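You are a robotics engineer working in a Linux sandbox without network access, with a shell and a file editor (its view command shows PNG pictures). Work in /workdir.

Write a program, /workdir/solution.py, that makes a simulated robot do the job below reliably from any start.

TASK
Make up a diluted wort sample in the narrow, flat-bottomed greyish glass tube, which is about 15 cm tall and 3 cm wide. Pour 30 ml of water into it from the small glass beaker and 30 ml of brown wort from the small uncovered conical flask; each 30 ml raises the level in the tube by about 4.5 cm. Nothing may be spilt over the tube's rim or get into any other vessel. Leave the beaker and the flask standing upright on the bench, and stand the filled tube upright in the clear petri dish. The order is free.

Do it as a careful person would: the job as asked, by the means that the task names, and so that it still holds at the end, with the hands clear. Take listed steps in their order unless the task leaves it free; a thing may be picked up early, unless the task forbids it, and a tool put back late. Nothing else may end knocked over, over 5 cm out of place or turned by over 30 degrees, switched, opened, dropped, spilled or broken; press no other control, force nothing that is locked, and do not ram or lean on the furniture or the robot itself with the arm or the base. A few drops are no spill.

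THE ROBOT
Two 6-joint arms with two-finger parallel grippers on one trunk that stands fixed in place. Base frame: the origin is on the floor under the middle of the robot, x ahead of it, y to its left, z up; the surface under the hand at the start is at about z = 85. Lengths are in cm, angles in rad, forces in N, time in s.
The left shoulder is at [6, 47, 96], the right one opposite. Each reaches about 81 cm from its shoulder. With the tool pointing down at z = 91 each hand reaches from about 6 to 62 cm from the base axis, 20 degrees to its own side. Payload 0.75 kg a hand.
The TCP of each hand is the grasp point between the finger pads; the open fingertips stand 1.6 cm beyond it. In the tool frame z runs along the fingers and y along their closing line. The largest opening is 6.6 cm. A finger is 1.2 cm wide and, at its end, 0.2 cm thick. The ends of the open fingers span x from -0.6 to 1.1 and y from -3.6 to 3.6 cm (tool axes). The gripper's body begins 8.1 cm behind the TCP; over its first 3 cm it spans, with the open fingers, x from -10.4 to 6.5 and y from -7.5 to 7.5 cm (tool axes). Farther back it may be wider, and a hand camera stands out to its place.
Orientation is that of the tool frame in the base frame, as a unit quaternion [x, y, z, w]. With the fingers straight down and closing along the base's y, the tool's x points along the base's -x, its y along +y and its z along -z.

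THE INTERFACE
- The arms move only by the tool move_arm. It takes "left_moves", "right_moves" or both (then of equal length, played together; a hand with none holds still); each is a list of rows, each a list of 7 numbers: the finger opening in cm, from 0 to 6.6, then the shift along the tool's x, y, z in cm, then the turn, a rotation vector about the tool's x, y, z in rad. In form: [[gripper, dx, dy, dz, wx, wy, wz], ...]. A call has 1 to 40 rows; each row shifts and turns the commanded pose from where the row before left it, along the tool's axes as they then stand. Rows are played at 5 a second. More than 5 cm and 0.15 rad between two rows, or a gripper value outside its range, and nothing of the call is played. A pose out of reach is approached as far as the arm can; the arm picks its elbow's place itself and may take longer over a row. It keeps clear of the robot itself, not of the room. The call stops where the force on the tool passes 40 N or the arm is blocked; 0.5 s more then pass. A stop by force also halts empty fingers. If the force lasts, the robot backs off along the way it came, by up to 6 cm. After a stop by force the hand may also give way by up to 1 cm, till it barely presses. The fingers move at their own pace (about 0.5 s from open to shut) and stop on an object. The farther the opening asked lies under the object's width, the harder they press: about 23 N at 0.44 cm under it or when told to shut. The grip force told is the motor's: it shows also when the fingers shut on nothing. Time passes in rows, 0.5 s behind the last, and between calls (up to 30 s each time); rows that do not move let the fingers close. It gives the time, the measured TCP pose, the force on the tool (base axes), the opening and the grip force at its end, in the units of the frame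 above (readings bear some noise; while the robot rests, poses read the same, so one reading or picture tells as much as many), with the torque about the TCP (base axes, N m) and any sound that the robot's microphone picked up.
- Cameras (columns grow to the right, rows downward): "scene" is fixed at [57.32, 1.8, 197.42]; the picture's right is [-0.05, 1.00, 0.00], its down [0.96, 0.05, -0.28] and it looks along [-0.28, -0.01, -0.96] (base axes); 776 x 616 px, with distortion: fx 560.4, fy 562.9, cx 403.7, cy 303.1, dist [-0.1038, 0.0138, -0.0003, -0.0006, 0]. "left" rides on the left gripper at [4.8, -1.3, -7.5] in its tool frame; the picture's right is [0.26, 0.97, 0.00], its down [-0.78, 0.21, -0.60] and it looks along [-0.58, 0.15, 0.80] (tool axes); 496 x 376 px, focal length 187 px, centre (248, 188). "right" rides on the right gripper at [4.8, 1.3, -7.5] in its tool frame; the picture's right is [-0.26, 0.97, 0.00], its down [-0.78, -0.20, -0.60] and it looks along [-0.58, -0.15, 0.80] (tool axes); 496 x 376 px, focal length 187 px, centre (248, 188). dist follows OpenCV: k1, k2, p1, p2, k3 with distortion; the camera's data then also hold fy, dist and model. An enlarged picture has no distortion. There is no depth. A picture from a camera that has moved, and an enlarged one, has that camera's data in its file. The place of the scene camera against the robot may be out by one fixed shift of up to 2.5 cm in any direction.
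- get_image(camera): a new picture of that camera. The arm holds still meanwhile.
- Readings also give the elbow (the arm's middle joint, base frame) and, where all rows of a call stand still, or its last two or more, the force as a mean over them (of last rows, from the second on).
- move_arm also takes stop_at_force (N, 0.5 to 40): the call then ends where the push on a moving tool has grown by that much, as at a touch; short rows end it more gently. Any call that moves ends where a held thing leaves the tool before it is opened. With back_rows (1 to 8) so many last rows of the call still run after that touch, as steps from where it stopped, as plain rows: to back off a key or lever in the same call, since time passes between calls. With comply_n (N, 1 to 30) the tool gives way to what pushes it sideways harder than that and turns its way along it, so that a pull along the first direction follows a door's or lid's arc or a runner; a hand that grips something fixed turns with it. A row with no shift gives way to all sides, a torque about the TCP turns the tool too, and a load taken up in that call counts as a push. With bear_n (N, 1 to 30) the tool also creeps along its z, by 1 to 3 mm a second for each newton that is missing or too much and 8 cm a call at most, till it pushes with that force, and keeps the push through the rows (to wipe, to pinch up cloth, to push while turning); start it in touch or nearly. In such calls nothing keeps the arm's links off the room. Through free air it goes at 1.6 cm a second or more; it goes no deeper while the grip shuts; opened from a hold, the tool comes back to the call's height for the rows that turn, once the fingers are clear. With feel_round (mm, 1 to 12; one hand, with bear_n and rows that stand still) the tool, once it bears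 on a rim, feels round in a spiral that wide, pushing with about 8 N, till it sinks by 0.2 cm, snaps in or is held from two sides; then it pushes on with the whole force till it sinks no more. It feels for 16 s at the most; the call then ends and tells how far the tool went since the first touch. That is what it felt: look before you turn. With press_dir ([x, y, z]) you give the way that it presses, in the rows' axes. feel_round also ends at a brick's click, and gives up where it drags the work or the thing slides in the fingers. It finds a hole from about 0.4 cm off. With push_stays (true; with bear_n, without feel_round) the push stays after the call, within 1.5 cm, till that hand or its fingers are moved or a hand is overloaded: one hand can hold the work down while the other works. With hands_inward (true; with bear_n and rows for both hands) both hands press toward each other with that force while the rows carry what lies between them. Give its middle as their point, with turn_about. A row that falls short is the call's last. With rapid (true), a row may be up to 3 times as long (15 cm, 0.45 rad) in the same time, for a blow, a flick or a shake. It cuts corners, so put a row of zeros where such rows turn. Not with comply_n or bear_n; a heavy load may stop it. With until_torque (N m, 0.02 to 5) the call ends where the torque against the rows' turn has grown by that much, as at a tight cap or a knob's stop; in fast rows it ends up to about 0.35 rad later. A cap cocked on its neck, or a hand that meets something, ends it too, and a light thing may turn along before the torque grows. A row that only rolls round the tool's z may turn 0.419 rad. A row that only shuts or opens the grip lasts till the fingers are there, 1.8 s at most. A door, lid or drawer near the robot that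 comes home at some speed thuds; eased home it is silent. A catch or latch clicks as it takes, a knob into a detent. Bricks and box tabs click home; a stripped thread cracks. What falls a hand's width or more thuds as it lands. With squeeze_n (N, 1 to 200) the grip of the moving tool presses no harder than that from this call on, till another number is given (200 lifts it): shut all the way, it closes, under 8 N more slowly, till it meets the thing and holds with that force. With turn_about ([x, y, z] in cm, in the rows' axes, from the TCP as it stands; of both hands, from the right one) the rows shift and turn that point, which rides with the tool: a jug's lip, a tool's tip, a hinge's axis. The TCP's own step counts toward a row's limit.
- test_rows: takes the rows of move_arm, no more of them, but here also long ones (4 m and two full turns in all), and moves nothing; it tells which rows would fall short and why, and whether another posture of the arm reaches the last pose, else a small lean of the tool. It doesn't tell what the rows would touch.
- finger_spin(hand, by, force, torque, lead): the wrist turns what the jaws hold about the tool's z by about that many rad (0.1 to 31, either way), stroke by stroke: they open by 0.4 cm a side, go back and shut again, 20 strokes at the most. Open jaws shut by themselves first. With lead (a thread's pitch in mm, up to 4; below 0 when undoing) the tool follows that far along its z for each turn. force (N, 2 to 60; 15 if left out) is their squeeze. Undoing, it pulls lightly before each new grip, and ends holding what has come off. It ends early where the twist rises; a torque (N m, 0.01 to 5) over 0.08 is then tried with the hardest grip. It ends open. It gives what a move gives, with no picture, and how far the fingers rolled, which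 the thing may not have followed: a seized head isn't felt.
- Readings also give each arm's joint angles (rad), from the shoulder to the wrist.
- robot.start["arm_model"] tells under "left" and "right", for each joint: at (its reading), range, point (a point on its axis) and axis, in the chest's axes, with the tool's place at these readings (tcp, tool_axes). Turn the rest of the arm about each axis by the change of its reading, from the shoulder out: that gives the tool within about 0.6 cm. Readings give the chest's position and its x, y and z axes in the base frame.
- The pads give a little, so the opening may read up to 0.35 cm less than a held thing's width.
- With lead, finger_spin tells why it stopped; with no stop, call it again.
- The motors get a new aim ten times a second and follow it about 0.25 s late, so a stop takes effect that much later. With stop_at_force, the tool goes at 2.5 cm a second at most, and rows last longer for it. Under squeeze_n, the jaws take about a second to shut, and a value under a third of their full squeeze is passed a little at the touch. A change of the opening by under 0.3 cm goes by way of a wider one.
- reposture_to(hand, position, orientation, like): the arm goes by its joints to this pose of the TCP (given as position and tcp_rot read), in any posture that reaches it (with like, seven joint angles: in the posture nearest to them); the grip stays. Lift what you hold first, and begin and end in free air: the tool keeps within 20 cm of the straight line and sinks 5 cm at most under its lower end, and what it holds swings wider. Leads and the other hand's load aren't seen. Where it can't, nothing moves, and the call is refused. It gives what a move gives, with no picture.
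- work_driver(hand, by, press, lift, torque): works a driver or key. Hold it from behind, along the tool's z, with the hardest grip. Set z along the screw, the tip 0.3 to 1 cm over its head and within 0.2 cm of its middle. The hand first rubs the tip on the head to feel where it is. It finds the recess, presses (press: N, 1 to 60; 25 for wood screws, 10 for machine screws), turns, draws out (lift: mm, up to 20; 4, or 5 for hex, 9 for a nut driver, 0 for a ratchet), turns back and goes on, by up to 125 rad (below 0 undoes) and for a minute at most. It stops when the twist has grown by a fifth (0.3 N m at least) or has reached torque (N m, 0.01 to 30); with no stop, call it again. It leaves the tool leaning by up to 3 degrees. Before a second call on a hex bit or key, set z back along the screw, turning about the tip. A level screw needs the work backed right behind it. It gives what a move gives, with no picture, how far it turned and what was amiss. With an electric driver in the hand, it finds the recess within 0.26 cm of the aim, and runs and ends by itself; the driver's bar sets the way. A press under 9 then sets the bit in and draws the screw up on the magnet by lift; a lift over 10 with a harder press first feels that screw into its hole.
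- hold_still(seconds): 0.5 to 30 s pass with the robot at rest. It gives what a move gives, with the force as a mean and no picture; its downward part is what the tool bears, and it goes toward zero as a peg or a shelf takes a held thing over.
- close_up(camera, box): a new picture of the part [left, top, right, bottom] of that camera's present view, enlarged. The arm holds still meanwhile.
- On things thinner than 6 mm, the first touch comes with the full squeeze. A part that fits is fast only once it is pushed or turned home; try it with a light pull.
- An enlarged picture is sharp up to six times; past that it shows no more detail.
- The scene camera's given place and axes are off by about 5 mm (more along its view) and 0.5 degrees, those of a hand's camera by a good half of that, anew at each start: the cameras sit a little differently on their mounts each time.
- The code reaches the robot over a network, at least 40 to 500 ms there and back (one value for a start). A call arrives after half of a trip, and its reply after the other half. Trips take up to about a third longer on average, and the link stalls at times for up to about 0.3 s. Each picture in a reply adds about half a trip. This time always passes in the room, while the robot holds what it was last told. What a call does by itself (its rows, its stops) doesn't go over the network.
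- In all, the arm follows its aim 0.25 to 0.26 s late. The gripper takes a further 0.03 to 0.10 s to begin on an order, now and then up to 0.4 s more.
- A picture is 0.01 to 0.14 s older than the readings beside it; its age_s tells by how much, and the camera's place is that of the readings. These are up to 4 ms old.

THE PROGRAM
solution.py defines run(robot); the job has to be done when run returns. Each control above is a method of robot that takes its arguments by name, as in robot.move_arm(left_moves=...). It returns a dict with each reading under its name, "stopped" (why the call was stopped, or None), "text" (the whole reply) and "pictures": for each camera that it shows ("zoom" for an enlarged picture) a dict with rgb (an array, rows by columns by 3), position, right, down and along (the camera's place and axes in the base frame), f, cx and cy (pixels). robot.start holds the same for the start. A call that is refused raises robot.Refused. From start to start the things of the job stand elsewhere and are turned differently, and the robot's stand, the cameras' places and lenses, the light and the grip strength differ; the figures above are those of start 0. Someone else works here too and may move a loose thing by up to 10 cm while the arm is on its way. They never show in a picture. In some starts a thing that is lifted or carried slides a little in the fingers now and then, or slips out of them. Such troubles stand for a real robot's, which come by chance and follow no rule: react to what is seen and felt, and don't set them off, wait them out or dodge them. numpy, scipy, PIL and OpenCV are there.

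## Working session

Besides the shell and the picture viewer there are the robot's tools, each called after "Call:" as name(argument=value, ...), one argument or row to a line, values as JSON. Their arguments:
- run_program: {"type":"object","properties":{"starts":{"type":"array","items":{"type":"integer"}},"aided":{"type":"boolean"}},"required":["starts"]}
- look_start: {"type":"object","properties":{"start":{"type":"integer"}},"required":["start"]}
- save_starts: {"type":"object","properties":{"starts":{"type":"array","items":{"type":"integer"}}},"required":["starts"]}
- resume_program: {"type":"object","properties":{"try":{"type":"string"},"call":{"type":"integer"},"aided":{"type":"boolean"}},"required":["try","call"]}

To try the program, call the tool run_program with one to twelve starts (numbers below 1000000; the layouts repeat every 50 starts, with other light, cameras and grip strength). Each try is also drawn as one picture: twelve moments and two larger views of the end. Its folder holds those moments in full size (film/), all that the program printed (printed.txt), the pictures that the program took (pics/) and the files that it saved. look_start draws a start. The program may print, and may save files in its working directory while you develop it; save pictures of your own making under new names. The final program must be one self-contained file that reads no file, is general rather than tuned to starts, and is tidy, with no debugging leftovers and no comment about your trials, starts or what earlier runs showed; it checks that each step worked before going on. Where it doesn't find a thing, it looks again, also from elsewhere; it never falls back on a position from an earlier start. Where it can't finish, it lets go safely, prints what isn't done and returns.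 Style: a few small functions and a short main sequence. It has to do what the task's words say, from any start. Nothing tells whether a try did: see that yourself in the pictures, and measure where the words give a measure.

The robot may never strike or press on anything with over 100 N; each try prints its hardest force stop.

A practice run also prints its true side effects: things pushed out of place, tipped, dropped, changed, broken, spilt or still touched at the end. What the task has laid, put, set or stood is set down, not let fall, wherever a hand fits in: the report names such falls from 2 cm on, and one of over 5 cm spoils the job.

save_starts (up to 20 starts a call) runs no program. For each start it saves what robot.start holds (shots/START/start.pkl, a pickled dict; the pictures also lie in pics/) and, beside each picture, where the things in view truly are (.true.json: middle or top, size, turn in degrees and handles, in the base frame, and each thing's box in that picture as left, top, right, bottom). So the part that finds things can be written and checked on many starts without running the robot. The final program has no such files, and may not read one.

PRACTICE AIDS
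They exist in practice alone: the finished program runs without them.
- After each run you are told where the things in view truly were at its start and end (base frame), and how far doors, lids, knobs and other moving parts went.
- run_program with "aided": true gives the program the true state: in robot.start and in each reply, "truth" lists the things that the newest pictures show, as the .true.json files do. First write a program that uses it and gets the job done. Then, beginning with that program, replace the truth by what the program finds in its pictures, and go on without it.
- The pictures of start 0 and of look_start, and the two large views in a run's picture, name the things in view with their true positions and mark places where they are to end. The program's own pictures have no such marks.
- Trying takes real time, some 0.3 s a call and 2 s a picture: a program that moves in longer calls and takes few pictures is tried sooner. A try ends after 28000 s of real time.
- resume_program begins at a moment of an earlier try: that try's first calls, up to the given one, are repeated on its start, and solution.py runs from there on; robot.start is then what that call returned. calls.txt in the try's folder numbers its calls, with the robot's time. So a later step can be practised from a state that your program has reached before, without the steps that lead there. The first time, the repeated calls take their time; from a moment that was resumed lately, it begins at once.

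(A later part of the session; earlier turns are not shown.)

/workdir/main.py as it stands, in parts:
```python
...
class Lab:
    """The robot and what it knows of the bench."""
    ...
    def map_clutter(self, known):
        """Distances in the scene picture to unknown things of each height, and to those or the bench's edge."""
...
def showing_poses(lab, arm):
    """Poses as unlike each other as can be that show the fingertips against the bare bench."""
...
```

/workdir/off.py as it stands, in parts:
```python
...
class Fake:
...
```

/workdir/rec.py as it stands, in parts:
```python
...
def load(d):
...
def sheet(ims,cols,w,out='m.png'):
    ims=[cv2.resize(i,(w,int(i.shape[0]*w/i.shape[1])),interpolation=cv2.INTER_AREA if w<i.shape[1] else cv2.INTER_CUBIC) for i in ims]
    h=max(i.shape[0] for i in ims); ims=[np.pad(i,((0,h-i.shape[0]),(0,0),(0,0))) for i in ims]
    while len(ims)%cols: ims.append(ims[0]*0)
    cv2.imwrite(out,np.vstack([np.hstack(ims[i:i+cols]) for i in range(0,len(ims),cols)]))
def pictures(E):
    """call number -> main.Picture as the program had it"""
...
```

```bash
cd /workdir; cat main.py | sed -n 520,1100p
```

```text
                           reach=68, lip=1.85, onset=radians(84.5), fall=1.6, gain=86)
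        self.beaker = Glass("beaker", ((3.4, 0), (3.4, 8.8), (3.8, 9.5)),
                            ((3.38, 8.8), (3.8, 9.5)), grip_at=(3.3, 8.0), grip_width=(0.13, 0.9), pitch=(1.0, pi - 1.0),
                            reach=54, lip=4.25, onset=radians(69), fall=0.9, gain=30)
        self.dish = Glass("dish", ((4.4, 0), (4.4, 1.4)), ((4.33, 1.4),))
        self.tube = Glass("tube", ((1.56, 0), (1.56, 15)), ((1.56, 0), (1.56, 15)),
                          grip_at=(0, 11.2), grip_width=(2.5, 3.4), pitch=(0.17, 1.0))
        self.things = [self.flask, self.beaker, self.dish, self.tube]

    def other(self, arm):
        return self.arms[arm is self.arms[0]]

    def nearer_arm(self, glass):
        return min(self.arms, key=lambda arm: arm.distance(glass.foot))

    def correction(self, camera):
        return next((arm.tool @ inv(arm.reading) for arm in self.arms if arm.name == camera), self.scene_correction)

    def wait(self, seconds):
        self.state = self.robot.hold_still(seconds=seconds)

    def look(self, camera):
        data = self.robot.get_image(camera=camera)["pictures"][camera]
        self.wide[camera] = Picture(data, self.correction(camera))
        return self.wide[camera]

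    def zoom(self, camera, point, radius):
        """A close-up of what lies within radius of a point; the camera stands as at its last look."""
        wide = self.wide[camera]
        size = np.array(wide.rgb.shape[1::-1])
        half = size * np.clip(radius * wide.scale(point) / size[1], 1 / 12, 1 / 2)
        pixel = wide.pixels(point)
        middle = np.clip((pixel.real, pixel.imag), half, size - half)
        reply = self.robot.close_up(camera=camera, box=np.r_[middle - half, middle + half].tolist())
        return Picture(reply["pictures"]["zoom"], self.correction(camera))

    def confirm(self, glass, near, within, least=0.37):
        """Whether a close-up from above shows the thing standing near that place; if so, note exactly where."""
        picture = self.zoom("scene", near + UP * glass.height / 2, 7 + within)
        foot, score = fit_standing(picture, glass, near, within + 2)
        found = score > least and norm(foot - near) < within
        if found:
            glass.foot = foot
            glass.spout = find_spout(picture, foot) if glass is self.beaker else None
        return found

    def check_place(self, glass, arm):
        """With the arm's hand over it, make sure that a thing still stands where it was found."""
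        if glass.doubted is not None and norm(glass.doubted - glass.foot) < 0.8:
            return
        for camera, depth, slack in (("scene", 0, 0.8), (arm.name, 0.7, 1.6)):
            self.look(camera)
            picture = self.zoom(camera, glass.foot + UP * glass.height / 2, 10)
            foot, score = fit_standing(picture, glass, glass.foot, 1.5 + depth, depth)
            if norm(foot - glass.foot) < slack * min((score - 0.2) / 0.12, 1):
                return
        glass.doubted = glass.foot
        raise Mishap(f"the {glass.name} is not seen where it was")

    def search(self, things, wide, width):
        """Try where each thing last stood, then the likely places in a wide picture. Gives those not found."""
        missing = []
        for glass in things:
            if glass.foot is None or not self.confirm(glass, glass.foot, 2.5, 0.29):
                others = [other for other in self.things[:min(self.things.index(glass), 2)] if other not in missing]
                if not any(self.confirm(glass, foot, width) for foot in likely_feet(wide, glass, others)):
                    missing.append(glass)
        return missing

    def clear_hands(self):
        if self.carrier:
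            self.carrier.finish()
        for arm in self.arms:
            arm.park()

    def survey(self):
        """Find all four things, if need be with hints from the hands' cameras, and map the rest."""
        self.clear_hands()
        missing = self.search(self.things, self.look("scene"), 3)
        for arm, turn in [(arm, turn) for turn in (0.8, 0.3, -0.3) for arm in self.arms]:
            if missing:
                arm.swing(pose(arm.shoulder + polar(30, -turn * arm.side, 24), -turn * arm.side, pi - 0.15))
                wide = self.look(arm.name)
                arm.park()
                missing = self.search(missing, wide, 7)
        if missing:
            raise Mishap("not seen standing on the bench: " + ", ".join(glass.name for glass in missing))
        self.map_clutter(self.things)
        log("survey", [(g.name, g.foot[:2] - self.robot.truth[g.name]["centre"][:2] if g.name in self.robot.truth else g.foot[:2]) for g in self.things])

    def map_clutter(self, known):
        """Distances in the scene picture to unknown things of each height, and to those or the bench's edge."""
        wide = self.wide["scene"]

        def depth_in(mask):
            return cv2.distanceTransform(mask.astype(np.uint8), cv2.DIST_L2, 5) / wide.scale(vec(45, 10, BENCH))

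        grid = vec(*np.mgrid[15:100:0.5, -90:100:2], BENCH).reshape(-1, 3)
        front = np.percentile(grid[wide.read(framed(wide.bench), grid) > 0, 0], 1)
        top = fill_hull(np.zeros_like(wide.bench), wide.pixels(grid[grid[:, 0] > front + 1]))
        ware = np.zeros_like(top)
        for glass in known:
            fill_hull(ware, wide.pixels(glass.foot + np.concatenate([circle(r + 0.7, h) for r, h in glass.profile])))
        free = cv2.morphologyEx(wide.bench | ware, cv2.MORPH_CLOSE, np.ones((11, 11)))
        free &= 1 - blots(wide.black > 0.5 + ware, 7)
        taken = top & (1 - free)
        distance = depth_in(1 - taken) - depth_in(taken) + 1
        self.clutter = {CLUTTER_TOP: distance, BULK_TOP: np.maximum(distance, depth_in(distance > -3.7) - 6.5)}
        self.room = depth_in(top & free)

    def clearance(self, centres, radii, ignore=()):
        """The least gap between a set of balls and what stands on the bench. A ball is free if
        bare bench shows behind it or, with room to spare for knobs that overhang, under it."""
        behind, under = (self.wide["scene"].pixels(points) for points in (centres, centres * (1, 1, 0) + BENCH * UP))
        z, spare = centres[..., 2], np.maximum(1.8 - radii, 0)
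        gap = np.minimum(*(np.max([lookup(distance, behind), lookup(distance, under) - spare, z - top], 0)
                           for top, distance in self.clutter.items()))
        for glass in self.things:
            if glass not in (*ignore, self.dish) and glass.foot is not None:
                radius, height = np.transpose(glass.profile)
                beside = norm((centres - glass.foot)[..., :2], axis=-1) - np.interp(z - BENCH, height, radius)
                gap = np.minimum(gap, np.maximum(beside, z - BENCH - glass.height))
        return (gap - radii).min(-1)


# ---------------------------------------------------------------- calibration

TIPS = np.array([[0.35, 3.5, 0.8], [0.35, -3.5, 0.8]])


def showing_poses(lab, arm):
    """Poses as unlike each other as can be that show the fingertips against the bare bench."""
    wide = lab.wide["scene"]
    x, y, z, yaw, pitch, roll = rng.uniform((30, -10, 112, -1, -0.3, -1), (50, 28, 135, 1, 0.8, 1), (6000, 6)).T
    y = y * arm.side
    tools = pose(vec(x, y, z), arm.bearing((x, y)) + yaw, pi / 2 + pitch, roll)
    hand, tips = placed(tools, HAND), placed(tools, TIPS)
    tools = tools[(arm.ease(tools) > 1) & ((hand[..., 2] - HAND[:, 3]).min(1) > BULK_TOP + 4)
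                  & (wide.read(lab.room, tips).min(1) > 3) & (sight_gap(wide.eye, tips, hand[:, 6:], HAND[6:, 3]) > 1.5)]
    postures = arm.joints(tools) * (2, 3, 2, 0.6, 1.5, 0.3)
    novelty = norm(postures - postures.mean(0), axis=1) + 9
    for _ in range(min(16, len(tools))):
        i = novelty.argmax()
        novelty = np.minimum(novelty, norm(postures - postures[i], axis=1))
        yield tools[i]


def calibrate(lab):
    """Fit the offsets of all joints and the scene camera's true place to pictures of the fingertips."""
    eye = lab.look("scene").eye
    lab.map_clutter([])
    sightings = []
    for arm in lab.arms:
        found = []
        for tool in showing_poses(lab, arm):
            arm.swing(tool)
            picture = lab.zoom("scene", arm.tool[:3, 3], 9)
            pixels = find_fingertips(picture, arm.tool, TIPS)
            if pixels is not None:
                found.append((arm, arm.joints(arm.reading), picture, pixels))
            if len(found) == 8:
                break
        arm.park()
        if len(found) < 5:
            raise Mishap(f"the {arm.name} fingertips were not seen")
        sightings += found

    def misfit(x):
        errors = [x / np.r_[[1.3] * 3, [0.006] * 3, [0.02, 0.02, 0.02, 0.05, 0.05, 0.05] * 2]]
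        for arm, q, picture, pixels in sightings:
            offsets = x[6:].reshape(2, 6)[lab.arms.index(arm)]
            tips = placed(inv(nudge(x[:6], eye)) @ arm.forward(q + offsets), TIPS)
            error = (picture.pixels(tips) - pixels) / picture.scale(tips[0]) / 0.07
            errors += [error.real, error.imag]
        return np.concatenate(errors)

    x = least_squares(misfit, np.zeros(18), loss="soft_l1", f_scale=2).x
    log("calib", x[:3], np.degrees(x[3:]), (0.07 * misfit(x)[18:]).std().round(3))
    lab.scene_correction = nudge(x[:6], eye)
    lab.arms[0].offsets, lab.arms[1].offsets = x[6:].reshape(2, 6)


# ---------------------------------------------------------------- planning

def standing(glass, foot, heading, lift=0):
    """Stance of an upright vessel on or over the bench."""
    return vec(*np.moveaxis(foot + polar(glass.lip, heading, glass.height + lift), -1, 0), heading, 0)


def pouring(tube, glass, heading, lift):
    """Stances that bring a vessel from behind the tube to the end of a pour."""
    return [vec(*np.moveaxis(tube.foot + polar(-back, heading, tube.height + rise), -1, 0), heading, tilt)
            for back, rise, tilt in ((4, lift + 1, 0.63 * glass.onset), (THROW, glass.fall + 1.5, glass.onset - 0.23),
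                                     (THROW, glass.fall, glass.onset + 0.21))]


def body_pose(glass):
    """Pose of a vessel's foot in the frame of its lip."""
    return pose((-glass.lip, 0, -glass.height))


def grasp_pose(glass, yaw, pitch):
    """Pose of the tool in the frame of the lip."""
    return body_pose(glass) @ pose((-glass.grip_at[0], 0, glass.grip_at[1]), yaw, pi / 2 + pitch)


def plan(lab, glass, place=None):
    """Choose arm, grasp and route to stand a vessel at a place or, with no place, to pour from it.
    While pouring, neither the vessel nor the hand may hide the tube from the other arm."""
    radii, heights = np.transpose(glass.profile)
    h = np.linspace(radii[0] / 2, glass.height - radii[-1] / 2, 5)
    ball_radii = np.r_[HAND[:, 3], 1.1 * np.interp(h, heights, radii)]

    def build(yaw, x):
        pitch, start, turn, lift, end_lift, *aside = x.T
        route = [standing(glass, glass.foot, start, height) for height in (0, lift)]
        if place is None:
            route += pouring(lab.tube, glass, start + turn, end_lift)
        else:
            route += [standing(glass, place + vec(*aside, 0), start + turn, height) for height in (end_lift, 0)]
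        return grasp_pose(glass, yaw, pitch), np.array(route)

    def margins(arm, yaw, x):
        grasp, route = build(yaw, x)
        found = []
        for leg, (a, b) in enumerate(zip(route, route[1:])):
            lips = lip_pose(np.linspace(a, b, 12 if leg == 1 else 3))
            tools = lips @ grasp
            balls = np.concatenate([placed(tools, HAND), placed(lips @ body_pose(glass), np.outer(h, UP))], -2)
            gap = lab.clearance(balls, ball_radii, [glass, lab.tube] if leg > 1 and place is None else [glass])
            jump = abs(np.diff(arm.joints(tools), axis=0)).max((0, 2))
            found += [np.minimum(arm.ease(tools).min(0), 3 - 2 * jump), gap.min(0) / 2.5]
        return np.array(found)

    def merit(arm, yaw, x):
        pitch, start, turn, lift, end_lift, *aside = x.T
        away = start + turn - (lab.other(arm).bearing(lab.tube.foot) if place is None else arm.bearing(place))
        hiding = [np.cos(away) - 0.2, (place is None) * (-2 * np.cos(pitch) * np.sin(yaw) * np.sin(away) - 0.4)]
        flaws = [1.3 * (pitch - np.mean(glass.pitch)), 0.4 * np.hypot(*aside), *np.maximum(hiding, 0)]
        return comfort(margins(arm, yaw, x)) - np.square(flaws).sum(0) + 0.005 * (lift + end_lift) - 0.02 * abs(turn)

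    spout, leeway = (0, pi) if glass.spout is None else (glass.spout, 0 if place is None else 2.4)
    low, high = np.transpose([glass.pitch, (spout - leeway, spout + leeway), (-3.6, 3.6),
                              (5.5, LIFT), (5.5, LIFT), (-0.8, 0.8), (-0.8, 0.8)])
    options = [(arm, yaw, *maximise(lambda x: merit(arm, yaw, x), low, high))
               for arm in lab.arms for yaw in (pi / 2, -pi / 2)]
    arm, yaw, x, _ = max(options, key=lambda option: option[3])
    log("plan", glass.name, arm.name, int(np.sign(yaw)), x, round(_, 2), margins(arm, yaw, x[None])[:, 0])
    return Carrier(lab, arm, glass, *build(yaw, x), margins(arm, yaw, x[None]).min())


def watching_pose(lab, pourer):
    """A pose of the free hand whose camera sees the whole tube and the pouring lip, and its least margin."""
    arm, foot, heading = lab.other(pourer.arm), lab.tube.foot, pourer.route[-1][3]
    busy = placed(lip_pose(pourer.route[2:]) @ pourer.grasp, HAND).reshape(-1, 3)
    radii = np.tile(HAND[:, 3], len(pourer.route) - 2)

    def build(x):
        azimuth, distance, height, pitch = x.T
        lens = foot + polar(distance, heading + azimuth, height)
        return pose(lens, heading + azimuth + pi - 0.2 * arm.side, pi / 2 + pitch) @ pose(-arm.lens)

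    def margins(x):
        tools = build(x)
        hand, lens = placed(tools, HAND), placed(tools, arm.lens[None])
        apart = (norm(hand[:, :, None] - busy, axis=-1) - HAND[:, 3:] - radii).min((1, 2))
        sight = sight_gap(lens, foot + np.outer(range(14), UP), busy[-2 * len(HAND):], radii[-2 * len(HAND):])
        ray = foot + (lens - foot) * np.linspace(0.15, 0.6, 8)[:, None]
        return np.array([arm.ease(tools), (apart - 2) / 4, sight - 0.8, lab.clearance(hand, HAND[:, 3]) / 3,
                         lab.clearance(ray, 0, [lab.tube, lab.dish, pourer.glass]) / 2.5])

    def merit(x):
        return 2 * comfort(margins(x)) - norm((abs(x) - (1.0, 21, 30, 1.0)) * (0.6, 0.04, 0.04, 1), axis=1)

    x, _ = maximise(merit, (-2, 18, 26, 0.8), (2, 28, 34, 1.15))
    log("watch", x, round(_, 2), margins(x[None])[:, 0])
    return build(x), margins(x[None]).min()


def plan_pour(lab, glass):
    hand = plan(lab, glass)
    hand.watch_from, margin = watching_pose(lab, hand)
    hand.margin = min(hand.margin, margin)
    return hand


def handy_places(lab, glass, reaches):
    """Some free places within each (arm, reach), the best first, as (foot, merit); the present one has a bonus."""
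    feet = np.r_[[glass.foot], vec(*np.mgrid[28:55:0.5, -30:30:0.5], BENCH).reshape(-1, 3)]
    margins = [(lab.wide["scene"].read(lab.room, feet) - glass.radius - 1) / 3,
               (lab.clearance(feet[:, None], glass.radius, [glass]) - 2) / 6,
               (norm(feet - lab.dish.foot, axis=1) - glass.radius - 5.5) / 3]
    margins += [1 + (reach - arm.distance(feet)) / 8 for arm, reach in reaches]
    merits = np.minimum(np.min(margins, 0), 1) + 0.1 * np.minimum(margins, 2).mean(0)
    merits[0] += 0.25
    for _ in range(6):
        foot = feet[merits.argmax()]
        yield foot, merits.max()
        merits[norm(feet - foot, axis=1) < 5] = -np.inf


def pouring_place(lab):
    """A place for the tube that is handy for both arms and leaves a free way for both pours and on to the dish."""
    reaches = [(arm, 74) for arm in lab.arms]
    reaches += [(lab.nearer_arm(glass), glass.reach) for glass in (lab.flask, lab.beaker)]
    jobs = ((-3, plan_pour, lab.flask), (-0.5, plan_pour, lab.beaker), (-3, plan, lab.tube, lab.dish.foot))
    present, best, best_merit = lab.tube.foot, None, -np.inf
    for lab.tube.foot, merit in list(handy_places(lab, lab.tube, reaches)):
        for worst, planner, *arguments in jobs:
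            if merit > best_merit:
                merit += np.clip(1.5 * (planner(lab, *arguments).margin - 0.7), worst, 0)
                log("station", arguments[0].name, lab.tube.foot, round(merit, 2))
        if merit > best_merit:
            best, best_merit = lab.tube.foot, merit
    lab.tube.foot = present
    return best


# ---------------------------------------------------------------- handling

class Carrier:
    """An arm that takes a vessel along a route."""

    def __init__(self, lab, arm, glass, grasp, route, margin):
        self.lab, self.arm, self.glass, self.grasp, self.route, self.margin = lab, arm, glass, grasp, route, margin
        self.stance, self.passed, self.holding = route[1], 1, False
        self.watch_from = None          # for a pour, the pose of the other hand

    @property
    def tilt(self):
        return np.arccos((self.arm.tool @ inv(self.grasp))[2, 2])

    def move(self, stance, speed=10, rate=0.3):
        change = stance - self.stance
        seconds = max(norm(change[:3]) / speed, norm(change[3:]) / rate)
        way, self.stance = blend(self.stance, stance, int(5 * seconds) + 2), stance
        try:
            self.arm.play(self.arm.joints(lip_pose(way) @ self.grasp))
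        except Mishap:
            lip = self.arm.tool @ inv(self.grasp)
            self.stance = way[norm(lip_pose(way) - lip, axis=(1, 2)).argmin()]
            raise
        finally:
            lost = self.holding and self.arm.width < 0.12
            self.holding &= not lost
        if lost:
            raise Mishap(f"the {self.glass.name} slipped from the fingers")

    def go(self, index):
        """Along the route, forward or back, to the stance of that index."""
        while self.passed != index:
            following = self.passed + np.sign(index - self.passed)
            self.move(self.route[following])
            self.passed = following

    def hover(self, stance, height):
        self.move(stance + (0, 0, height, 0, 0))
        self.arm.settle()

    def tip(self, tilt, rate=0.3):
        """Tilt the vessel about its lip over the tube."""
        self.move(np.r_[self.route[-1, :4], tilt], 3, rate)

    def tip_back(self):
        self.move(self.stance + (0, 0, 0.5, 0, -0.12))
        self.move(self.route[3])
        self.arm.rest()

    def measure(self, pictures):
        """See how the vessel sits in the fingers now, and move the hand to make up for it."""
        mark("held", self)
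        tool, body = self.arm.tool, body_pose(self.glass)
        self.grasp = body @ inv(fit_held(pictures, self.glass, tool @ inv(self.grasp) @ body)) @ tool
        self.move(self.stance)
        mark("measured", self)

    def take(self):
        arm, glass = self.arm, self.glass
        if self.margin < -0.6:
            raise Mishap(f"there is no free way to handle the {glass.name}")
        arm.swing(lip_pose(self.stance) @ self.grasp)
        self.lab.carrier = self
        self.hover(self.route[0], 5)
        mark("hover", self)
        self.lab.check_place(glass, arm)
        self.move(self.route[0], 4)
        arm.settle()
        mark("before grip", self)
        arm.set_jaws(0, squeeze_n=6)
        arm.set_jaws(0, squeeze_n=200)
        mark("gripped", self)
        if not glass.grip_width[0] < arm.width < glass.grip_width[1]:
            raise Mishap(f"the grip on the {glass.name} missed")
        self.holding = True
        self.move(self.route[1], 7)
        mark("lifted", self)

    def set_down(self, stance):
        """Lower the vessel and let go. One that has slid in the fingers is felt to land early."""
        self.hover(stance, 4.5)
        mark("held", self)
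        for height in np.linspace(3.1, -0.5, 7):
            self.move(stance + (0, 0, height, 0, 0), 2)
            if self.lab.state[self.arm.name + "_contact_force"][2] > 15:
                break
        mark("down %.1f" % height, self)
        self.holding = False
        self.arm.set_jaws(self.arm.width + 0.6, self.arm.width + 1.5, 6.6)
        mark("released", self)

    def finish(self):
        """Stand the vessel back where it was taken, if it is still held, and lift the hand off it."""
        if self.holding:
            self.move(self.route[self.passed])
            self.arm.rest()
            self.lab.other(self.arm).park()
            self.go(1)
            self.set_down(self.route[0])
        self.arm.set_jaws(6.6)
        self.move(self.route[self.passed])
        self.lab.carrier = None


class Gauge:
    """The free hand's camera, set to watch the tube from the side."""

    def __init__(self, lab, pourer):
        self.lab, self.arm = lab, lab.other(pourer.arm)
        self.find_level = self.wort_level if pourer.glass is lab.flask else self.surface_level
        self.shift, self.dry, self.zero = np.zeros(3), None, 0

    def view(self, point):
        picture = self.lab.zoom(self.arm.name, point, 10)
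        picture.eye += self.shift
        return picture

    def take_post(self, post):
        tube = self.lab.tube
        self.arm.swing(post)
        self.arm.rest()
        self.lab.look(self.arm.name)
        seen, score = fit_standing(self.view(tube.foot + 8 * UP), tube, tube.foot, 2.3, 0.8)
        if score < 0.26:
            raise Mishap("the tube is not seen where it was")
        self.shift = tube.foot - seen

    def walls(self):
        """Lightness and warmth of colour of the tube's far and near wall, a row for each height of SCALE."""
        foot = self.lab.tube.foot
        picture = self.view(foot + 8 * UP)
        away = np.arctan2(*(foot - picture.eye)[1::-1]) + np.linspace(-0.9, 0.9, 41)
        colour = np.log(cv2.GaussianBlur(picture.rgb.astype(np.float32), (0, 0), 1.5) + 10)
        colour = vec(colour.mean(2), colour[..., 0] - colour[..., 2])
        return [picture.read(colour, foot + polar(radius, away, SCALE[:, None])) for radius in (1.45, -1.45)]

    def wort_level(self):
        """On the far wall, the top of what has turned brown, dark or glinting; drops cover too little to count."""
        light, warm = np.moveaxis(self.walls()[0] - self.dry, -1, 0)
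        above = SCALE > min(self.lab.level + 5, 12.5)
        light, warm = light - np.percentile(light[above], 55), warm - np.percentile(warm[above], 35)
        wet = ((warm > 0.04) | (light > 0.1) | (light < -0.2)).astype(np.uint8)
        cover = cv2.morphologyEx(wet, cv2.MORPH_CLOSE, np.ones((5, 1))).mean(1)
        return max(SCALE[np.cumsum(cover - 0.75).argmax()] + 0.1, TUBE_FLOOR)

    def surface_level(self):
        """The height at which both walls show the edge of a surface, brown or not; NaN if there is none."""
        below_less_above = np.outer(np.repeat([1, -1], 6), np.ones(7)) / 42
        far, near = (cv2.filter2D(wall, -1, below_less_above) / (0.08, 0.04) for wall in self.walls())
        edges = np.tanh([norm(far, axis=2), abs(near[..., 0]) + near[..., 1]])
        scores = np.percentile(edges, 30, axis=2).prod(0) * (abs(SCALE - self.lab.level - 2) < 3) * (SCALE < 12)
        log("surface", scores.max().round(2))
        return SCALE[scores.argmax()] if scores.max() > 0.13 else np.nan

    def tare(self):
        """Note how the dry wall looks, and how the known level reads from here."""
        far, top = self.walls()[0], min(self.lab.level, 11) + 1.3
        self.dry = np.where(SCALE[:, None, None] > top, far, np.median(far[abs(SCALE - top - 0.6) < 0.6], 0))
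        level = self.read_at_rest()
        self.zero = np.clip(level - self.lab.level, -0.6, 0.6)
        self.lab.level = level - self.zero

    def read(self):
        level = self.find_level() - self.zero
        mark("level %.2f" % (level + self.zero), self.lab.carrier, seen=self.lab.tube.foot - self.shift)
        return level

    def read_at_rest(self):
        """The level, once two readings agree."""
        level = np.nan
        for _ in range(8):
            self.lab.wait(2)
            last, level = level, self.read()
            if abs(level - last) < 0.15:
                return level
        raise Mishap("the level in the tube cannot be read")


# ---------------------------------------------------------------- the job

def stand(lab, glass, place, base=None):
    """Stand a vessel at a place, on the bench or on a base."""
    if norm(place - glass.foot) > 2.5:
        hand = plan(lab, glass, place)
        hand.take()
        hand.go(2)
        if base:
            lab.check_place(base, hand.arm)
        hand.set_down(hand.route[3])
        glass.foot = place
        lab.survey()
    if norm((base.foot if base else place) - glass.foot) > 2.5:
        raise Mishap(f"the {glass.name} does not stand where it was put")


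def fetch(lab, glass, arms):
    """Bring a vessel to a free place within easy reach of one of the arms."""
    places = [next(handy_places(lab, glass, [(arm, glass.reach - 5)])) for arm in arms]
    stand(lab, glass, max(places, key=lambda place: place[1])[0])


def arrange(lab):
    """Stand vessels and tube so that both arms can work at the tube."""
    for glass in (lab.flask, lab.beaker):
        nearest = lab.nearer_arm(glass).distance(glass.foot)
        if nearest > glass.reach:
            fetch(lab, glass, [arm for arm in lab.arms if arm.distance(glass.foot) <= max(nearest, glass.reach + 10)])
    stand(lab, lab.tube, pouring_place(lab))


def trickle(hand, gauge, target):
    """Tilt on while watching the level, no farther than the missing liquid calls for."""
    lab, gain, times, tilts = hand.lab, hand.glass.gain, [], []
    enough = max(target - AFTERFLOW, lab.level + 0.15)
    while hand.stance[4] < hand.route[-1, 4]:
        lab.level = max(lab.level, gauge.read())
        if lab.level > enough:
            break
        times.append(lab.state["clock"])
        tilts.append(hand.tilt)
        under_way = gain * max(tilts[-1] - np.interp(times[-1] - FLOW_LAG, times, tilts), 0)
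        hand.tip(hand.stance[4] + np.clip(target - lab.level - under_way, 0.05, 0.6) / gain)


def dose(hand, gauge, target):
    """Tilt on by what brings most of the missing liquid, and let it run out."""
    rise = 0.6 * (target - gauge.lab.level) + 0.8
    hand.tip(min(hand.stance[4] + rise / hand.glass.gain, hand.route[-1, 4]), 0.012)
    hand.lab.wait(FLOW_LAG - 1)


def pour(lab, glass, let_flow):
    """Pour from a vessel, in as many goes as it takes to raise the level in the tube by one portion."""
    target = lab.targets.setdefault(glass, lab.level + PORTION)
    if lab.level > target - SHORTFALL:
        return
    hand = plan_pour(lab, glass)
    if hand.margin < (0.1 if glass.spout is None else 0.35):
        fetch(lab, glass, [hand.arm])
        hand = plan_pour(lab, glass)
    gauge = Gauge(lab, hand)
    hand.take()
    hand.go(2)
    hand.arm.rest()
    gauge.take_post(hand.watch_from)
    hand.go(3)
    hand.arm.settle()
    hand.arm.rest()
    gauge.tare()
    middle = hand.stance[:3] - polar(4, hand.stance[3])
    hand.measure([gauge.view(middle), lab.zoom("scene", middle, 10)])
    tilt = glass.onset - 0.1
    for _ in range(8):
        if lab.level > target - SHORTFALL:
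            return lab.survey()
        hand.tip(tilt)
        hand.arm.settle()
        let_flow(hand, gauge, target)
        tilt = hand.stance[4] - 0.4 / glass.gain
        hand.tip_back()
        lab.level = gauge.read_at_rest()
        mark("final level %.2f" % (lab.level + gauge.zero), hand, seen=lab.tube.foot - gauge.shift)
```

```bash
cd /workdir; sed -n 1100,1150p main.py; cat harness.py; cat lg.sh lv.sh cr.py mk.py; ls runs | tail -12
```

```text
        mark("final level %.2f" % (lab.level + gauge.zero), hand, seen=lab.tube.foot - gauge.shift)
    raise Mishap(f"too little has come from the {glass.name}")


def serve(lab):
    stand(lab, lab.tube, lab.dish.foot + 0.4 * UP, lab.dish)


def log(*a): pass
def mark(*a, **k): pass


def attempt(lab, step, *arguments):
    """Try a step till it has worked, with a fresh look at the bench after each mishap."""
    for tries in range(5):
        try:
            if tries:
                lab.survey()
            step(lab, *arguments)
            return True
        except (Mishap, lab.robot.Refused) as why:
            print("Mishap:", why)
            log("MISHAP", why)
    return False


def prepare(lab):
    lab.clear_hands()
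    calibrate(lab)
    lab.survey()


def run(robot):
    lab = Lab(robot)
    steps = {"finding the glassware": (prepare,),
             "making room to pour": (arrange,),
             "pouring the wort": (pour, lab.flask, trickle),
             "pouring the water": (pour, lab.beaker, dose),
             "standing the tube in the dish": (serve,)}
    for done, step in enumerate(steps.values()):
        if not attempt(lab, *step):
            attempt(lab, Lab.clear_hands)
            print("Not done:", ", ".join(list(steps)[done:]))
            return
    print(f"Done: the tube stands in the dish, filled to {lab.level:.1f} cm.")
import sys; sys.path.insert(0,'/workdir')
import numpy as np, traceback, importlib, shutil, time, os, pickle, glob
import main, rec
importlib.reload(rec); importlib.reload(main)
def run(robot,job=None,cached=False):
    shutil.copy('/workdir/main.py','main_used.py')
    r=rec.Rec(robot); f=open('log.txt','w'); t0=time.process_time()
    def log(*a):
        print(f'#{r.n} t={r.last["clock"]:.0f}',*a,file=f,flush=True)
    r.log=log
    def mark(tag,c=None,**kw):
        s=''
        if c is not None:
            g=c.glass; body=c.arm.tool@np.linalg.inv(c.grasp)@main.body_pose(g)
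            mid=main.placed(body,np.array([[0,0,g.height/2]]))[0]; tilt=np.degrees(np.arccos(np.clip(body[2,2],-1,1)))
            t=r.truth.get(g.name)
            s=f'{g.name} w={c.arm.width:.2f} tilt {tilt:.1f}'
            if t: s+=f' true {t["tilt"]} true-believed {np.array(t["centre"])-mid}'
            s+=f' lag {c.arm.tool[:3,3]-c.arm.forward(c.arm.goal)[:3,3]}'
            kw.update(believed=body,tool=c.arm.tool,glass=g.name,tube=c.lab.tube.foot,arm=c.arm.name)
        log('MARK',tag,s); r.note('mark',mark=tag,**kw)
    main.log=log; main.mark=mark
    move=main.Carrier.move
    def cmove(self,*a,**k):
        move(self,*a,**k)
        if self.holding: mark('~',self)
    main.Carrier.move=cmove
    init=main.Picture.__init__
    def pinit(self,*a,**k):
        init(self,*a,**k); r.note('picture',eye=self.eye.copy(),axes=self.axes.copy())
    main.Picture.__init__=pinit
    cal=main.calibrate; cf=(['-']+sorted(glob.glob('/workdir/runs/*_start'+os.getcwd().split('start')[-1]+'/calib.pkl')))[-1]
    def calibrate(lab):
        if cached and os.path.exists(cf):
            lab.scene_correction,lab.arms[0].offsets,lab.arms[1].offsets=pickle.load(open(cf,'rb'))
        else:
            cal(lab); pickle.dump((lab.scene_correction,lab.arms[0].offsets,lab.arms[1].offsets),open('calib.pkl','wb'))
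    main.calibrate=calibrate
    try: (job or main.run)(r)
    except Exception as x: print('EXC',repr(x)); log(traceback.format_exc())
    log('END cpu',round(time.process_time()-t0),{k:(v['centre'],v['tilt']) for k,v in r.truth.items()})
#!/bin/bash
grep -v -e tips -e ' fit ' -e 'MARK ~' runs/$1/log.txt | sed 's/MARK //; s/true-believed//; s/array//g; s/  */ /g' | cut -c1-170
#!/bin/bash
for d in runs/$1*; do echo "== $d"; grep -E "level|MOVED|MISHAP" $d/log.txt | awk '{ if ($4=="level") { if ($5!=p || on) {printf "%s@%s ", $5, $9; if (p!="" && $5!=p) on=1}; p=$5 } else if ($4=="final") {printf "FINAL %s\n", $6; on=0; p=""} else print substr($0,1,150) }' | head -8 | cut -c1-420; done
"""creep of held vessels in pauses"""
import rec,glob,sys,numpy as np,main as M
from scipy.spatial.transform import Rotation as R
def T(r,a):
    t=M.pose(r[a+'_position']); t[:3,:3]=R.from_quat(r[a+'_tcp_rot']).as_matrix(); return t
for d in sorted(sum((glob.glob('runs/'+p+'*') for p in sys.argv[1:]),[])):
    E=rec.load(d); held=None; o=[]; first=last=None
    for e in E:
        if e.get('mark')=='gripped':
            held=e['glass']; a=e['arm']; P=(np.linalg.inv(e['tool'])@e['believed']@(1.5,0,3,1)); first=None; o.append('| '+held[0])
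        elif e.get('mark','').startswith('down'): held=None
        elif held and 'kw' in e:
            rows=e['kw'].get(a+'_moves')
            if rows is not None and len(rows)>1:
                if first and last['clock']-first['clock']>2.5:
                    v=((T(last,a)-T(first,a))@P)[:3]; o.append('%.0fs %.2f/%+.2f'%(last['clock']-first['clock'],np.hypot(*v[:2]),v[2]))
                first=e['read']
            elif rows is not None: first=e['read']
            last=e['read']
    print(d[5:].replace('start',''),' '.join(o).replace('0.','.'))
"""main.py -> solution.py without the development hooks"""
import re
s=open('main.py').read()
s=s.replace('def log(*a): pass\ndef mark(*a, **k): pass\n\n\n','')
s=''.join(l for l in s.splitlines(True) if not re.match(r'\s+(log|mark)\(',l))
s=s.replace('''    foot, score = maximise(lambda feet: standing_match(picture, glass, feet, 2.0, masked=True),
                           near - reach, near + reach, int(2000 * width))
    return foot, score
''','''    return maximise(lambda feet: standing_match(picture, glass, feet, 2.0, masked=True),
                    near - reach, near + reach, int(2000 * width))
''')
s=s.replace('''        level = self.find_level() - self.zero
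        return level
''','''        return self.find_level() - self.zero
''')
assert 'truth' not in s and not re.search(r'(?<![.\w])(log|mark)\(',s)
compile(s,'solution.py','exec'); open('solution.py','w').write(s)
print(len(s.splitlines()),'lines, longest',max(map(len,s.splitlines())))
025_start425
026_start372
027_start372
028_start111
028_start372
028_start477
028_start529
028_start581
028_start633
028_start686
028_start738
028_start789
```

```bash
cd /workdir; python3 cr.py 028; bash lv.sh 028; ls runs/028_start477 runs/028_start477/pics | head -40
```

```text
028_111 | b | t | f 6s .06/-.19 6s .04/-.09 6s .06/-.14 6s .03/-.08 | b 6s .04/-.04 6s .05/-.09 3s .06/-.09 6s .07/-.06 3s .01/-.05 12s .05/-.03 3s .05/-.09 6s .02/-.04 5s .05/+.05 | t
028_372 | b | t | f | f | f | f 7s .06/-.19 7s .02/-.13 6s .10/-.20 6s .07/-.23 | b 5s .07/-.01 7s .13/-.15 3s .04/-.08 6s .05/-.08 3s .03/-.05 6s .04/-.08 4s .10/-.01 | t
028_477 
028_529 | t | f 6s .06/+.00 6s .06/+.02 6s .04/+.01 5s .02/+.02 | b 8s .13/-.07 6s .13/-.08 3s .05/-.03 6s .07/-.03 3s .04/-.03 6s .09/-.06 3s .05/-.01 6s .09/-.03 7s .06/-.04 | t
028_581 | b | t | f 6s .14/-.28 5s .07/-.13 5s .10/-.10 6s .07/-.16 | b 5s .06/-.13 6s .11/-.16 3s .03/+.01 5s .03/-.04 3s .04/-.01 5s .04/+.05 4s .03/-.00 | t
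028_633 | t | f 7s .09/-.12 6s .13/-.03 6s .13/-.05 6s .13/-.04 | b 8s .11/+.12 6s .01/-.01 3s .01/-.03 6s .08/-.06 3s .02/+.00 6s .06/-.12 3s .03/+.01 6s .02/-.08 7s .03/-.07 | t
028_686 | b | t
028_738 | t | f 6s .01/-.14 6s .05/-.19 5s .04/+.02 5s .06/-.03 | b 7s .09/+.17 6s .03/+.04 3s .04/+.02 6s .06/+.13 3s .04/-.02 5s .08/+.14 3s .05/+.00 5s .08/+.10 7s .08/+.21 | t
028_789 | t | f 6s .09/-.39 6s .08/-.21 6s .03/+.00 5s .04/-.07 | b 8s .03/-.01 6s .02/-.03 3s .03/+.00 6s .07/-.13 3s .04/+.00 6s .06/-.05 7s .11/-.12 | t
== runs/028_start111
0.30@71.0 0.80@83.2 1.55@83.3 1.95@83.9 2.55@84.0 3.10@84.7 3.85@84.8 4.05@84.8 4.10@84.8 4.40@85.6 5.15@71.5 5.20@71.5 FINAL 5.20
5.15@56.3 6.85@56.1 6.90@56.0 FINAL 6.90
8.55@56.3 8.70@56.3 8.50@56.3 8.50@56.3 FINAL 8.50
9.90@56.1 FINAL 9.90
== runs/028_start372
#78 t=162 MISHAP stopped in row 12 (left hand): the held thing left the tool; the commanded pose is now the measured one
#95 t=198 MISHAP stopped in row 10 (left hand): the held thing left the tool; the commanded pose is now the measured one
#115 t=240 MISHAP stopped in row 11 (left hand): the held thing left the tool; the commanded pose is now the measured one
0.30@71.2 1.15@83.9 1.30@84.3 2.25@84.9 3.05@85.3 3.75@85.7 4.20@86.3 4.90@70.9 4.90@71.2 FINAL 4.90
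4.95@55.7 7.25@55.8 7.30@55.8 FINAL 7.30
9.10@55.8 FINAL 9.10
== runs/028_start477
#6 t=23 MISHAP the left fingertips were not seen
#12 t=23 MISHAP the left fingertips were not seen
#23 t=45 MISHAP the left fingertips were not seen
#29 t=45 MISHAP the left fingertips were not seen
#40 t=64 MISHAP the left fingertips were not seen
== runs/028_start529
0.30@71.0 0.75@84.2 1.00@84.6 1.70@85.2 2.40@85.2 2.95@85.9 3.75@86.7 4.35@86.8 5.00@70.8 5.00@70.8 FINAL 5.00
4.95@55.8 5.00@55.8 7.30@55.3 7.30@55.3 FINAL 7.30
9.00@55.4 FINAL 9.00
9.75@55.9 FINAL 9.75
== runs/028_start581
0.30@70.2 1.05@84.1 1.30@84.7 1.85@85.0 2.50@85.5 3.10@86.0 3.70@86.0 4.05@86.0 4.35@85.9 4.65@71.1 4.65@71.3 FINAL 4.65
4.65@55.8 6.60@56.2 6.60@56.1 FINAL 6.60
8.80@56.1 8.75@56.3 FINAL 8.75
== runs/028_start633
0.30@70.0 0.70@84.1 1.15@84.2 1.65@85.0 2.30@85.3 2.60@85.5 3.15@86.2 4.00@86.3 4.55@86.3 4.90@69.9 4.90@69.9 FINAL 4.90
4.70@55.9 4.75@55.8 6.25@55.8 6.25@55.8 FINAL 6.25
8.50@56.1 FINAL 8.50
9.45@55.9 FINAL 9.45
== runs/028_start686
#108 t=274 MISHAP the left hand fell short
#123 t=308 MISHAP stopped in row 1 (left hand): the force on the tool passed its limit at 40 N (the readings are from after the stop); the commanded p
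#153 t=364 MISHAP stopped in row 4 (left hand): the force on the tool passed its limit at 40 N (the readings are from after the stop); the commanded p
#192 t=436 MISHAP row 1 steps farther than a row can; nothing moved
#193 t=436 MISHAP row 1 steps farther than a row can; nothing moved
#194 t=436 MISHAP row 1 steps farther than a row can; nothing moved
#195 t=436 MISHAP row 1 steps farther than a row can; nothing moved
#196 t=436 MISHAP row 1 steps farther than a row can; nothing moved
== runs/028_start738
0.30@71.2 0.75@84.3 1.50@85.0 2.10@85.2 2.85@85.5 3.45@86.2 3.95@86.2 4.35@86.2 4.65@71.3 4.65@71.4 FINAL 4.65
4.65@56.0 6.15@55.6 6.20@55.7 FINAL 6.20
8.45@55.5 FINAL 8.45
9.30@55.4 FINAL 9.30
== runs/028_start789
0.30@70.9 1.05@84.2 1.85@84.6 2.50@85.1 3.00@85.8 3.60@85.8 3.90@85.8 4.30@86.2 4.80@71.4 4.80@71.4 FINAL 4.80
4.70@56.0 4.75@56.0 7.45@55.5 7.50@55.3 FINAL 7.50
8.90@55.0 FINAL 8.90
runs/028_start477:
calls.txt
film
film.png
log.txt
main_used.py
pics
printed.txt
rec.pkl
solution.py

runs/028_start477/pics:
000_left.json
000_left.png
000_right.json
000_right.png
000_scene.json
000_scene.png
004_scene.json
004_scene.png
007_zoom.json
007_zoom.png
010_scene.json
010_scene.png
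011_zoom.json
011_zoom.png
012_zoom.json
012_zoom.png
013_zoom.json
013_zoom.png
014_zoom.json
014_zoom.png
015_scene.json
015_scene.png
016_scene.json
016_scene.png
017_zoom.json
017_zoom.png
018_zoom.json
018_zoom.png
```

```bash
cd /workdir; cat runs/028_start477/log.txt | head -30; cat c3.py; cat cam.py | head -40; cat rec.py
```

```text
#5 t=16 tips [0.03, 0.04]
#6 t=23 MISHAP the left fingertips were not seen
#8 t=23 fit flask [39.82 21.92 85.  ] 0.69
#9 t=23 fit beaker [45.41 -1.11 85.  ] 0.78
#10 t=23 fit dish [ 58.81 -14.49  85.  ] 0.88
#11 t=23 fit tube [43.87 12.19 85.  ] 0.65
#11 t=23 survey [('flask', array([-1.98, -0.38])), ('beaker', array([-1.89, -0.31])), ('dish', array([-1.79, -0.09])), ('tube', array([-1.93, -0.31]))]
#12 t=23 MISHAP the left fingertips were not seen
#14 t=23 fit flask [39.7  22.03 85.  ] 0.67
#15 t=23 fit beaker [45.42 -1.13 85.  ] 0.77
#16 t=23 fit dish [ 58.8  -14.53  85.  ] 0.88
#17 t=23 fit tube [43.88 12.2  85.  ] 0.65
#17 t=23 survey [('flask', array([-2.1 , -0.27])), ('beaker', array([-1.88, -0.33])), ('dish', array([-1.8 , -0.13])), ('tube', array([-1.92, -0.3 ]))]
#20 t=37 tips [0.07, 0.26]
#22 t=40 tips [0.02, 0.02]
#23 t=45 MISHAP the left fingertips were not seen
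#25 t=45 fit flask [39.74 22.03 85.  ] 0.68
#26 t=45 fit beaker [45.41 -1.12 85.  ] 0.78
#27 t=45 fit dish [ 58.77 -14.49  85.  ] 0.88
#28 t=45 fit tube [43.89 12.2  85.  ] 0.65
#28 t=45 survey [('flask', array([-2.06, -0.27])), ('beaker', array([-1.89, -0.32])), ('dish', array([-1.83, -0.09])), ('tube', array([-1.91, -0.3 ]))]
#29 t=45 MISHAP the left fingertips were not seen
#31 t=45 fit flask [39.71 22.01 85.  ] 0.68
#32 t=45 fit beaker [45.42 -1.13 85.  ] 0.78
#33 t=45 fit dish [ 58.8  -14.54  85.  ] 0.89
#34 t=45 fit tube [43.87 12.2  85.  ] 0.65
#34 t=45 survey [('flask', array([-2.09, -0.29])), ('beaker', array([-1.88, -0.33])), ('dish', array([-1.8 , -0.14])), ('tube', array([-1.93, -0.3 ]))]
#37 t=53 tips [0.01, 0.04]
#39 t=57 tips [0.06, 0.04]
#40 t=64 MISHAP the left fingertips were not seen
"""clutter map of the first survey of runs"""
import sys,rec,numpy as np,cv2,main as M,off,cam
from main import *
def setup(run):
    E=rec.load('runs/'+run); P=rec.pictures(E)
    n0=int([l for l in open(f'runs/{run}/log.txt') if ' survey ' in l][0].split()[0][1:])
    n=max(e['n'] for e in E if e['call']=='get_image' and e['n']<n0 and e['kw']['camera']=='scene')
    lab=M.Lab(off.Fake(cam.load(0)[0])); w=lab.wide['scene']=P[n]()
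    for l in open(f'runs/{run}/log.txt'):
        if ' survey ' in l: break
        if ' fit ' in l: getattr(lab,l.split()[3]).foot=np.array(l.split('[')[1].split(']')[0].split(),float)
    lab.beaker.spout=np.radians(w.truth['beaker']['yaw']+180) if 'beaker' in w.truth else 0
    lab.map_clutter(lab.things); return lab
if __name__=='__main__':
    ims=[]
    for run in sys.argv[1:]:
        lab=setup(run); w=lab.wide['scene']; k=3
        im=cv2.resize(w.rgb[...,::-1],None,fx=k,fy=k,interpolation=cv2.INTER_CUBIC)
        for th,col in((1,(0,0,255)),(0,(255,0,0))):
            m=(cv2.resize(lab.clutter[BULK_TOP],None,fx=k,fy=k)<th).astype(np.uint8); cv2.drawContours(im,cv2.findContours(m,cv2.RETR_LIST,cv2.CHAIN_APPROX_NONE)[0],-1,col,1)
        c=w.pixels((lab.tube.foot+lab.flask.foot+lab.beaker.foot)/3+(3,0,5))*k; im=np.pad(im,((400,400),(400,400),(0,0)))
        ims.append(im[int(c.imag)+70:int(c.imag)+730,int(c.real)+40:int(c.real)+760])
    rec.sheet(ims,3,560)
import numpy as np, cv2, pickle, json
def project(p, P):
    P=np.asarray(P,float)-np.asarray(p['position'])
    z=P@np.asarray(p['along']); x=P@np.asarray(p['right'])/z; y=P@np.asarray(p['down'])/z
    if p.get('dist') is not None:
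        k1,k2,p1,p2,k3=p['dist']; r=x*x+y*y; g=1+k1*r+k2*r*r+k3*r**3
        x,y=x*g+2*p1*x*y+p2*(r+2*x*x), y*g+p1*(r+2*y*y)+2*p2*x*y
    return np.stack([p['f']*x+p['cx'], p.get('fy',p['f'])*y+p['cy']],-1)
def load(s):
    d=pickle.load(open(f'shots/{s}/start.pkl','rb'))
    t=json.load(open(f'shots/{s}/pics/000_scene.true.json'))['things']
    return d,t
def top(p,z=85,x0=10,x1=90,y0=-60,y1=80,k=5.5):
    X,Y=np.meshgrid(np.arange(x0,x1,1/k),np.arange(y0,y1,1/k),indexing='ij')
    uv=project(p,np.stack([X,Y,np.full_like(X,z)],-1)).astype(np.float32)
    return cv2.remap(p['rgb'],uv[...,0],uv[...,1],cv2.INTER_LINEAR)
"""Development only: records every call of a try, and loads the record again."""
import time, pickle, numpy as np, cv2, glob, os
np.set_printoptions(precision=2,suppress=True,linewidth=190)
NAMES={'tube':'comparison tube','beaker':'small beaker','flask':'small wort flask','dish':'petri dish'}
class Rec:
    def __init__(s,robot):
        s.r=robot; s.start=robot.start; s.Refused=robot.Refused; s.n=0; s.tag=''; s.log=print; s.truth={}; s.f=open('rec.pkl','wb'); s.see(robot.start); s.last=robot.start
    def see(s,r):
        for t in r.get('truth') or []:
            for k,v in NAMES.items():
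                if t['name']==v:
                    o=s.truth.get(k)
                    if o and np.linalg.norm(np.subtract(o['centre'],t['centre']))>0.6 and min(x.get(a+'_grip_width',9) for x in (r,s.last) for a in('left','right'))>6: s.log('MOVED',k,o['centre'],t['centre'],t['tilt'],r.get('left_position'),r.get('right_position'))
                    s.truth[k]=t
    def note(s,kind,**kw):
        pickle.dump(dict(n=s.n,call=kind,tag=s.tag,truth=dict(s.truth),**kw),s.f); s.f.flush()
    def __getattr__(s,name):
        def call(**kw):
            s.n+=1
            t0=time.time(); r=getattr(s.r,name)(**kw); wall=time.time()-t0; s.see(r)
            if 'left_position' in r: s.last=r
            for k,p in (r.get('pictures') or {}).items(): p['id']=f'{s.n:03d}_{k}'
            pics={k:{a:b for a,b in p.items() if a!='rgb'} for k,p in (r.get('pictures') or {}).items()}
            ex=[l for l in r['text'].split('\n') if not l.startswith(('left_','right_','chest','clock','stops so far')) and 'joints allow' not in l]
            if (ex or r['stopped']) and not pics: s.log(f'{name} TEXT',ex,r['stopped'])
            s.note(name,wall=wall,kw=kw,pics=pics,read={k:v for k,v in s.last.items() if k not in('pictures','truth','arm_model')})
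            return r
        return call
def load(d):
    out=[]
    with open(d+'/rec.pkl','rb') as f:
        while True:
            try: out.append(pickle.load(f))
            except EOFError: break
    files=iter(sorted((f for f in glob.glob(d+'/pics/*.png') if '/000_' not in f),key=lambda f:int(os.path.basename(f).split('_')[0])))
    for e in out:
        e['dir']=d
        if e.get('pics'): e['file']=next(files)
    return out
def pic(e):
    p=dict(list(e['pics'].values())[0]); p['rgb']=cv2.imread(e['file'])[...,::-1].copy(); return p
def sheet(ims,cols,w,out='m.png'):
    ims=[cv2.resize(i,(w,int(i.shape[0]*w/i.shape[1])),interpolation=cv2.INTER_AREA if w<i.shape[1] else cv2.INTER_CUBIC) for i in ims]
    h=max(i.shape[0] for i in ims); ims=[np.pad(i,((0,h-i.shape[0]),(0,0),(0,0))) for i in ims]
    while len(ims)%cols: ims.append(ims[0]*0)
    cv2.imwrite(out,np.vstack([np.hstack(ims[i:i+cols]) for i in range(0,len(ims),cols)]))
def pictures(E):
    """call number -> main.Picture as the program had it"""
    import main as M
    out={}
    for a,b in zip(E,E[1:]):
        if a.get('pics') and b['call']=='picture':
            def make(a=a,b=b):
                p=M.Picture(pic(a),np.eye(4)); p.eye=b['eye'].copy(); p.axes=b['axes']; p.camera=a['kw']['camera']; p.truth=a['truth']; p.read_=a['read']; return p
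            out[a['n']]=make
    return out
def draw(p,sets,k=2):
    im=cv2.resize(p.rgb[...,::-1],None,fx=k,fy=k,interpolation=cv2.INTER_CUBIC)
    for curves,col in sets:
        for c in curves:
            for z in p.pixels(c).ravel():
                if abs(z)<5000: cv2.circle(im,(int(z.real*k),int(z.imag*k)),1,col,-1)
    return im
```

View /workdir/runs/028_start477/pics/004_scene.png

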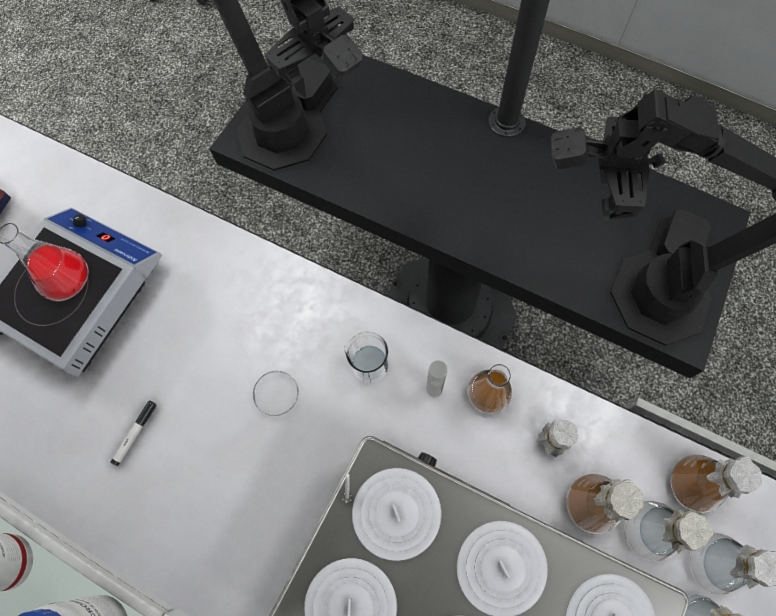

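```bash
cd /workdir; cat > b1.py <<'E'
import sys,rec,numpy as np,cv2,main as M,off,cam
from main import *
ims=[]
for run in sys.argv[1:]:
    E=rec.load('runs/'+run); P=rec.pictures(E); w=P[min(P)]()
    lab=M.Lab(off.Fake(cam.load(0)[0])); lab.wide['scene']=w; lab.map_clutter([])
    im=w.rgb[...,::-1].copy(); im[w.bench>0,0]//=2; im[lab.room>3,2]//=2
    ims.append(im); print([len(list(showing_poses(lab,a))) for a in lab.arms])
rec.sheet(ims,2,776)
E
python3 b1.py 028_start477 028_start686
```

```text
[1, 16]
[16, 16]
```

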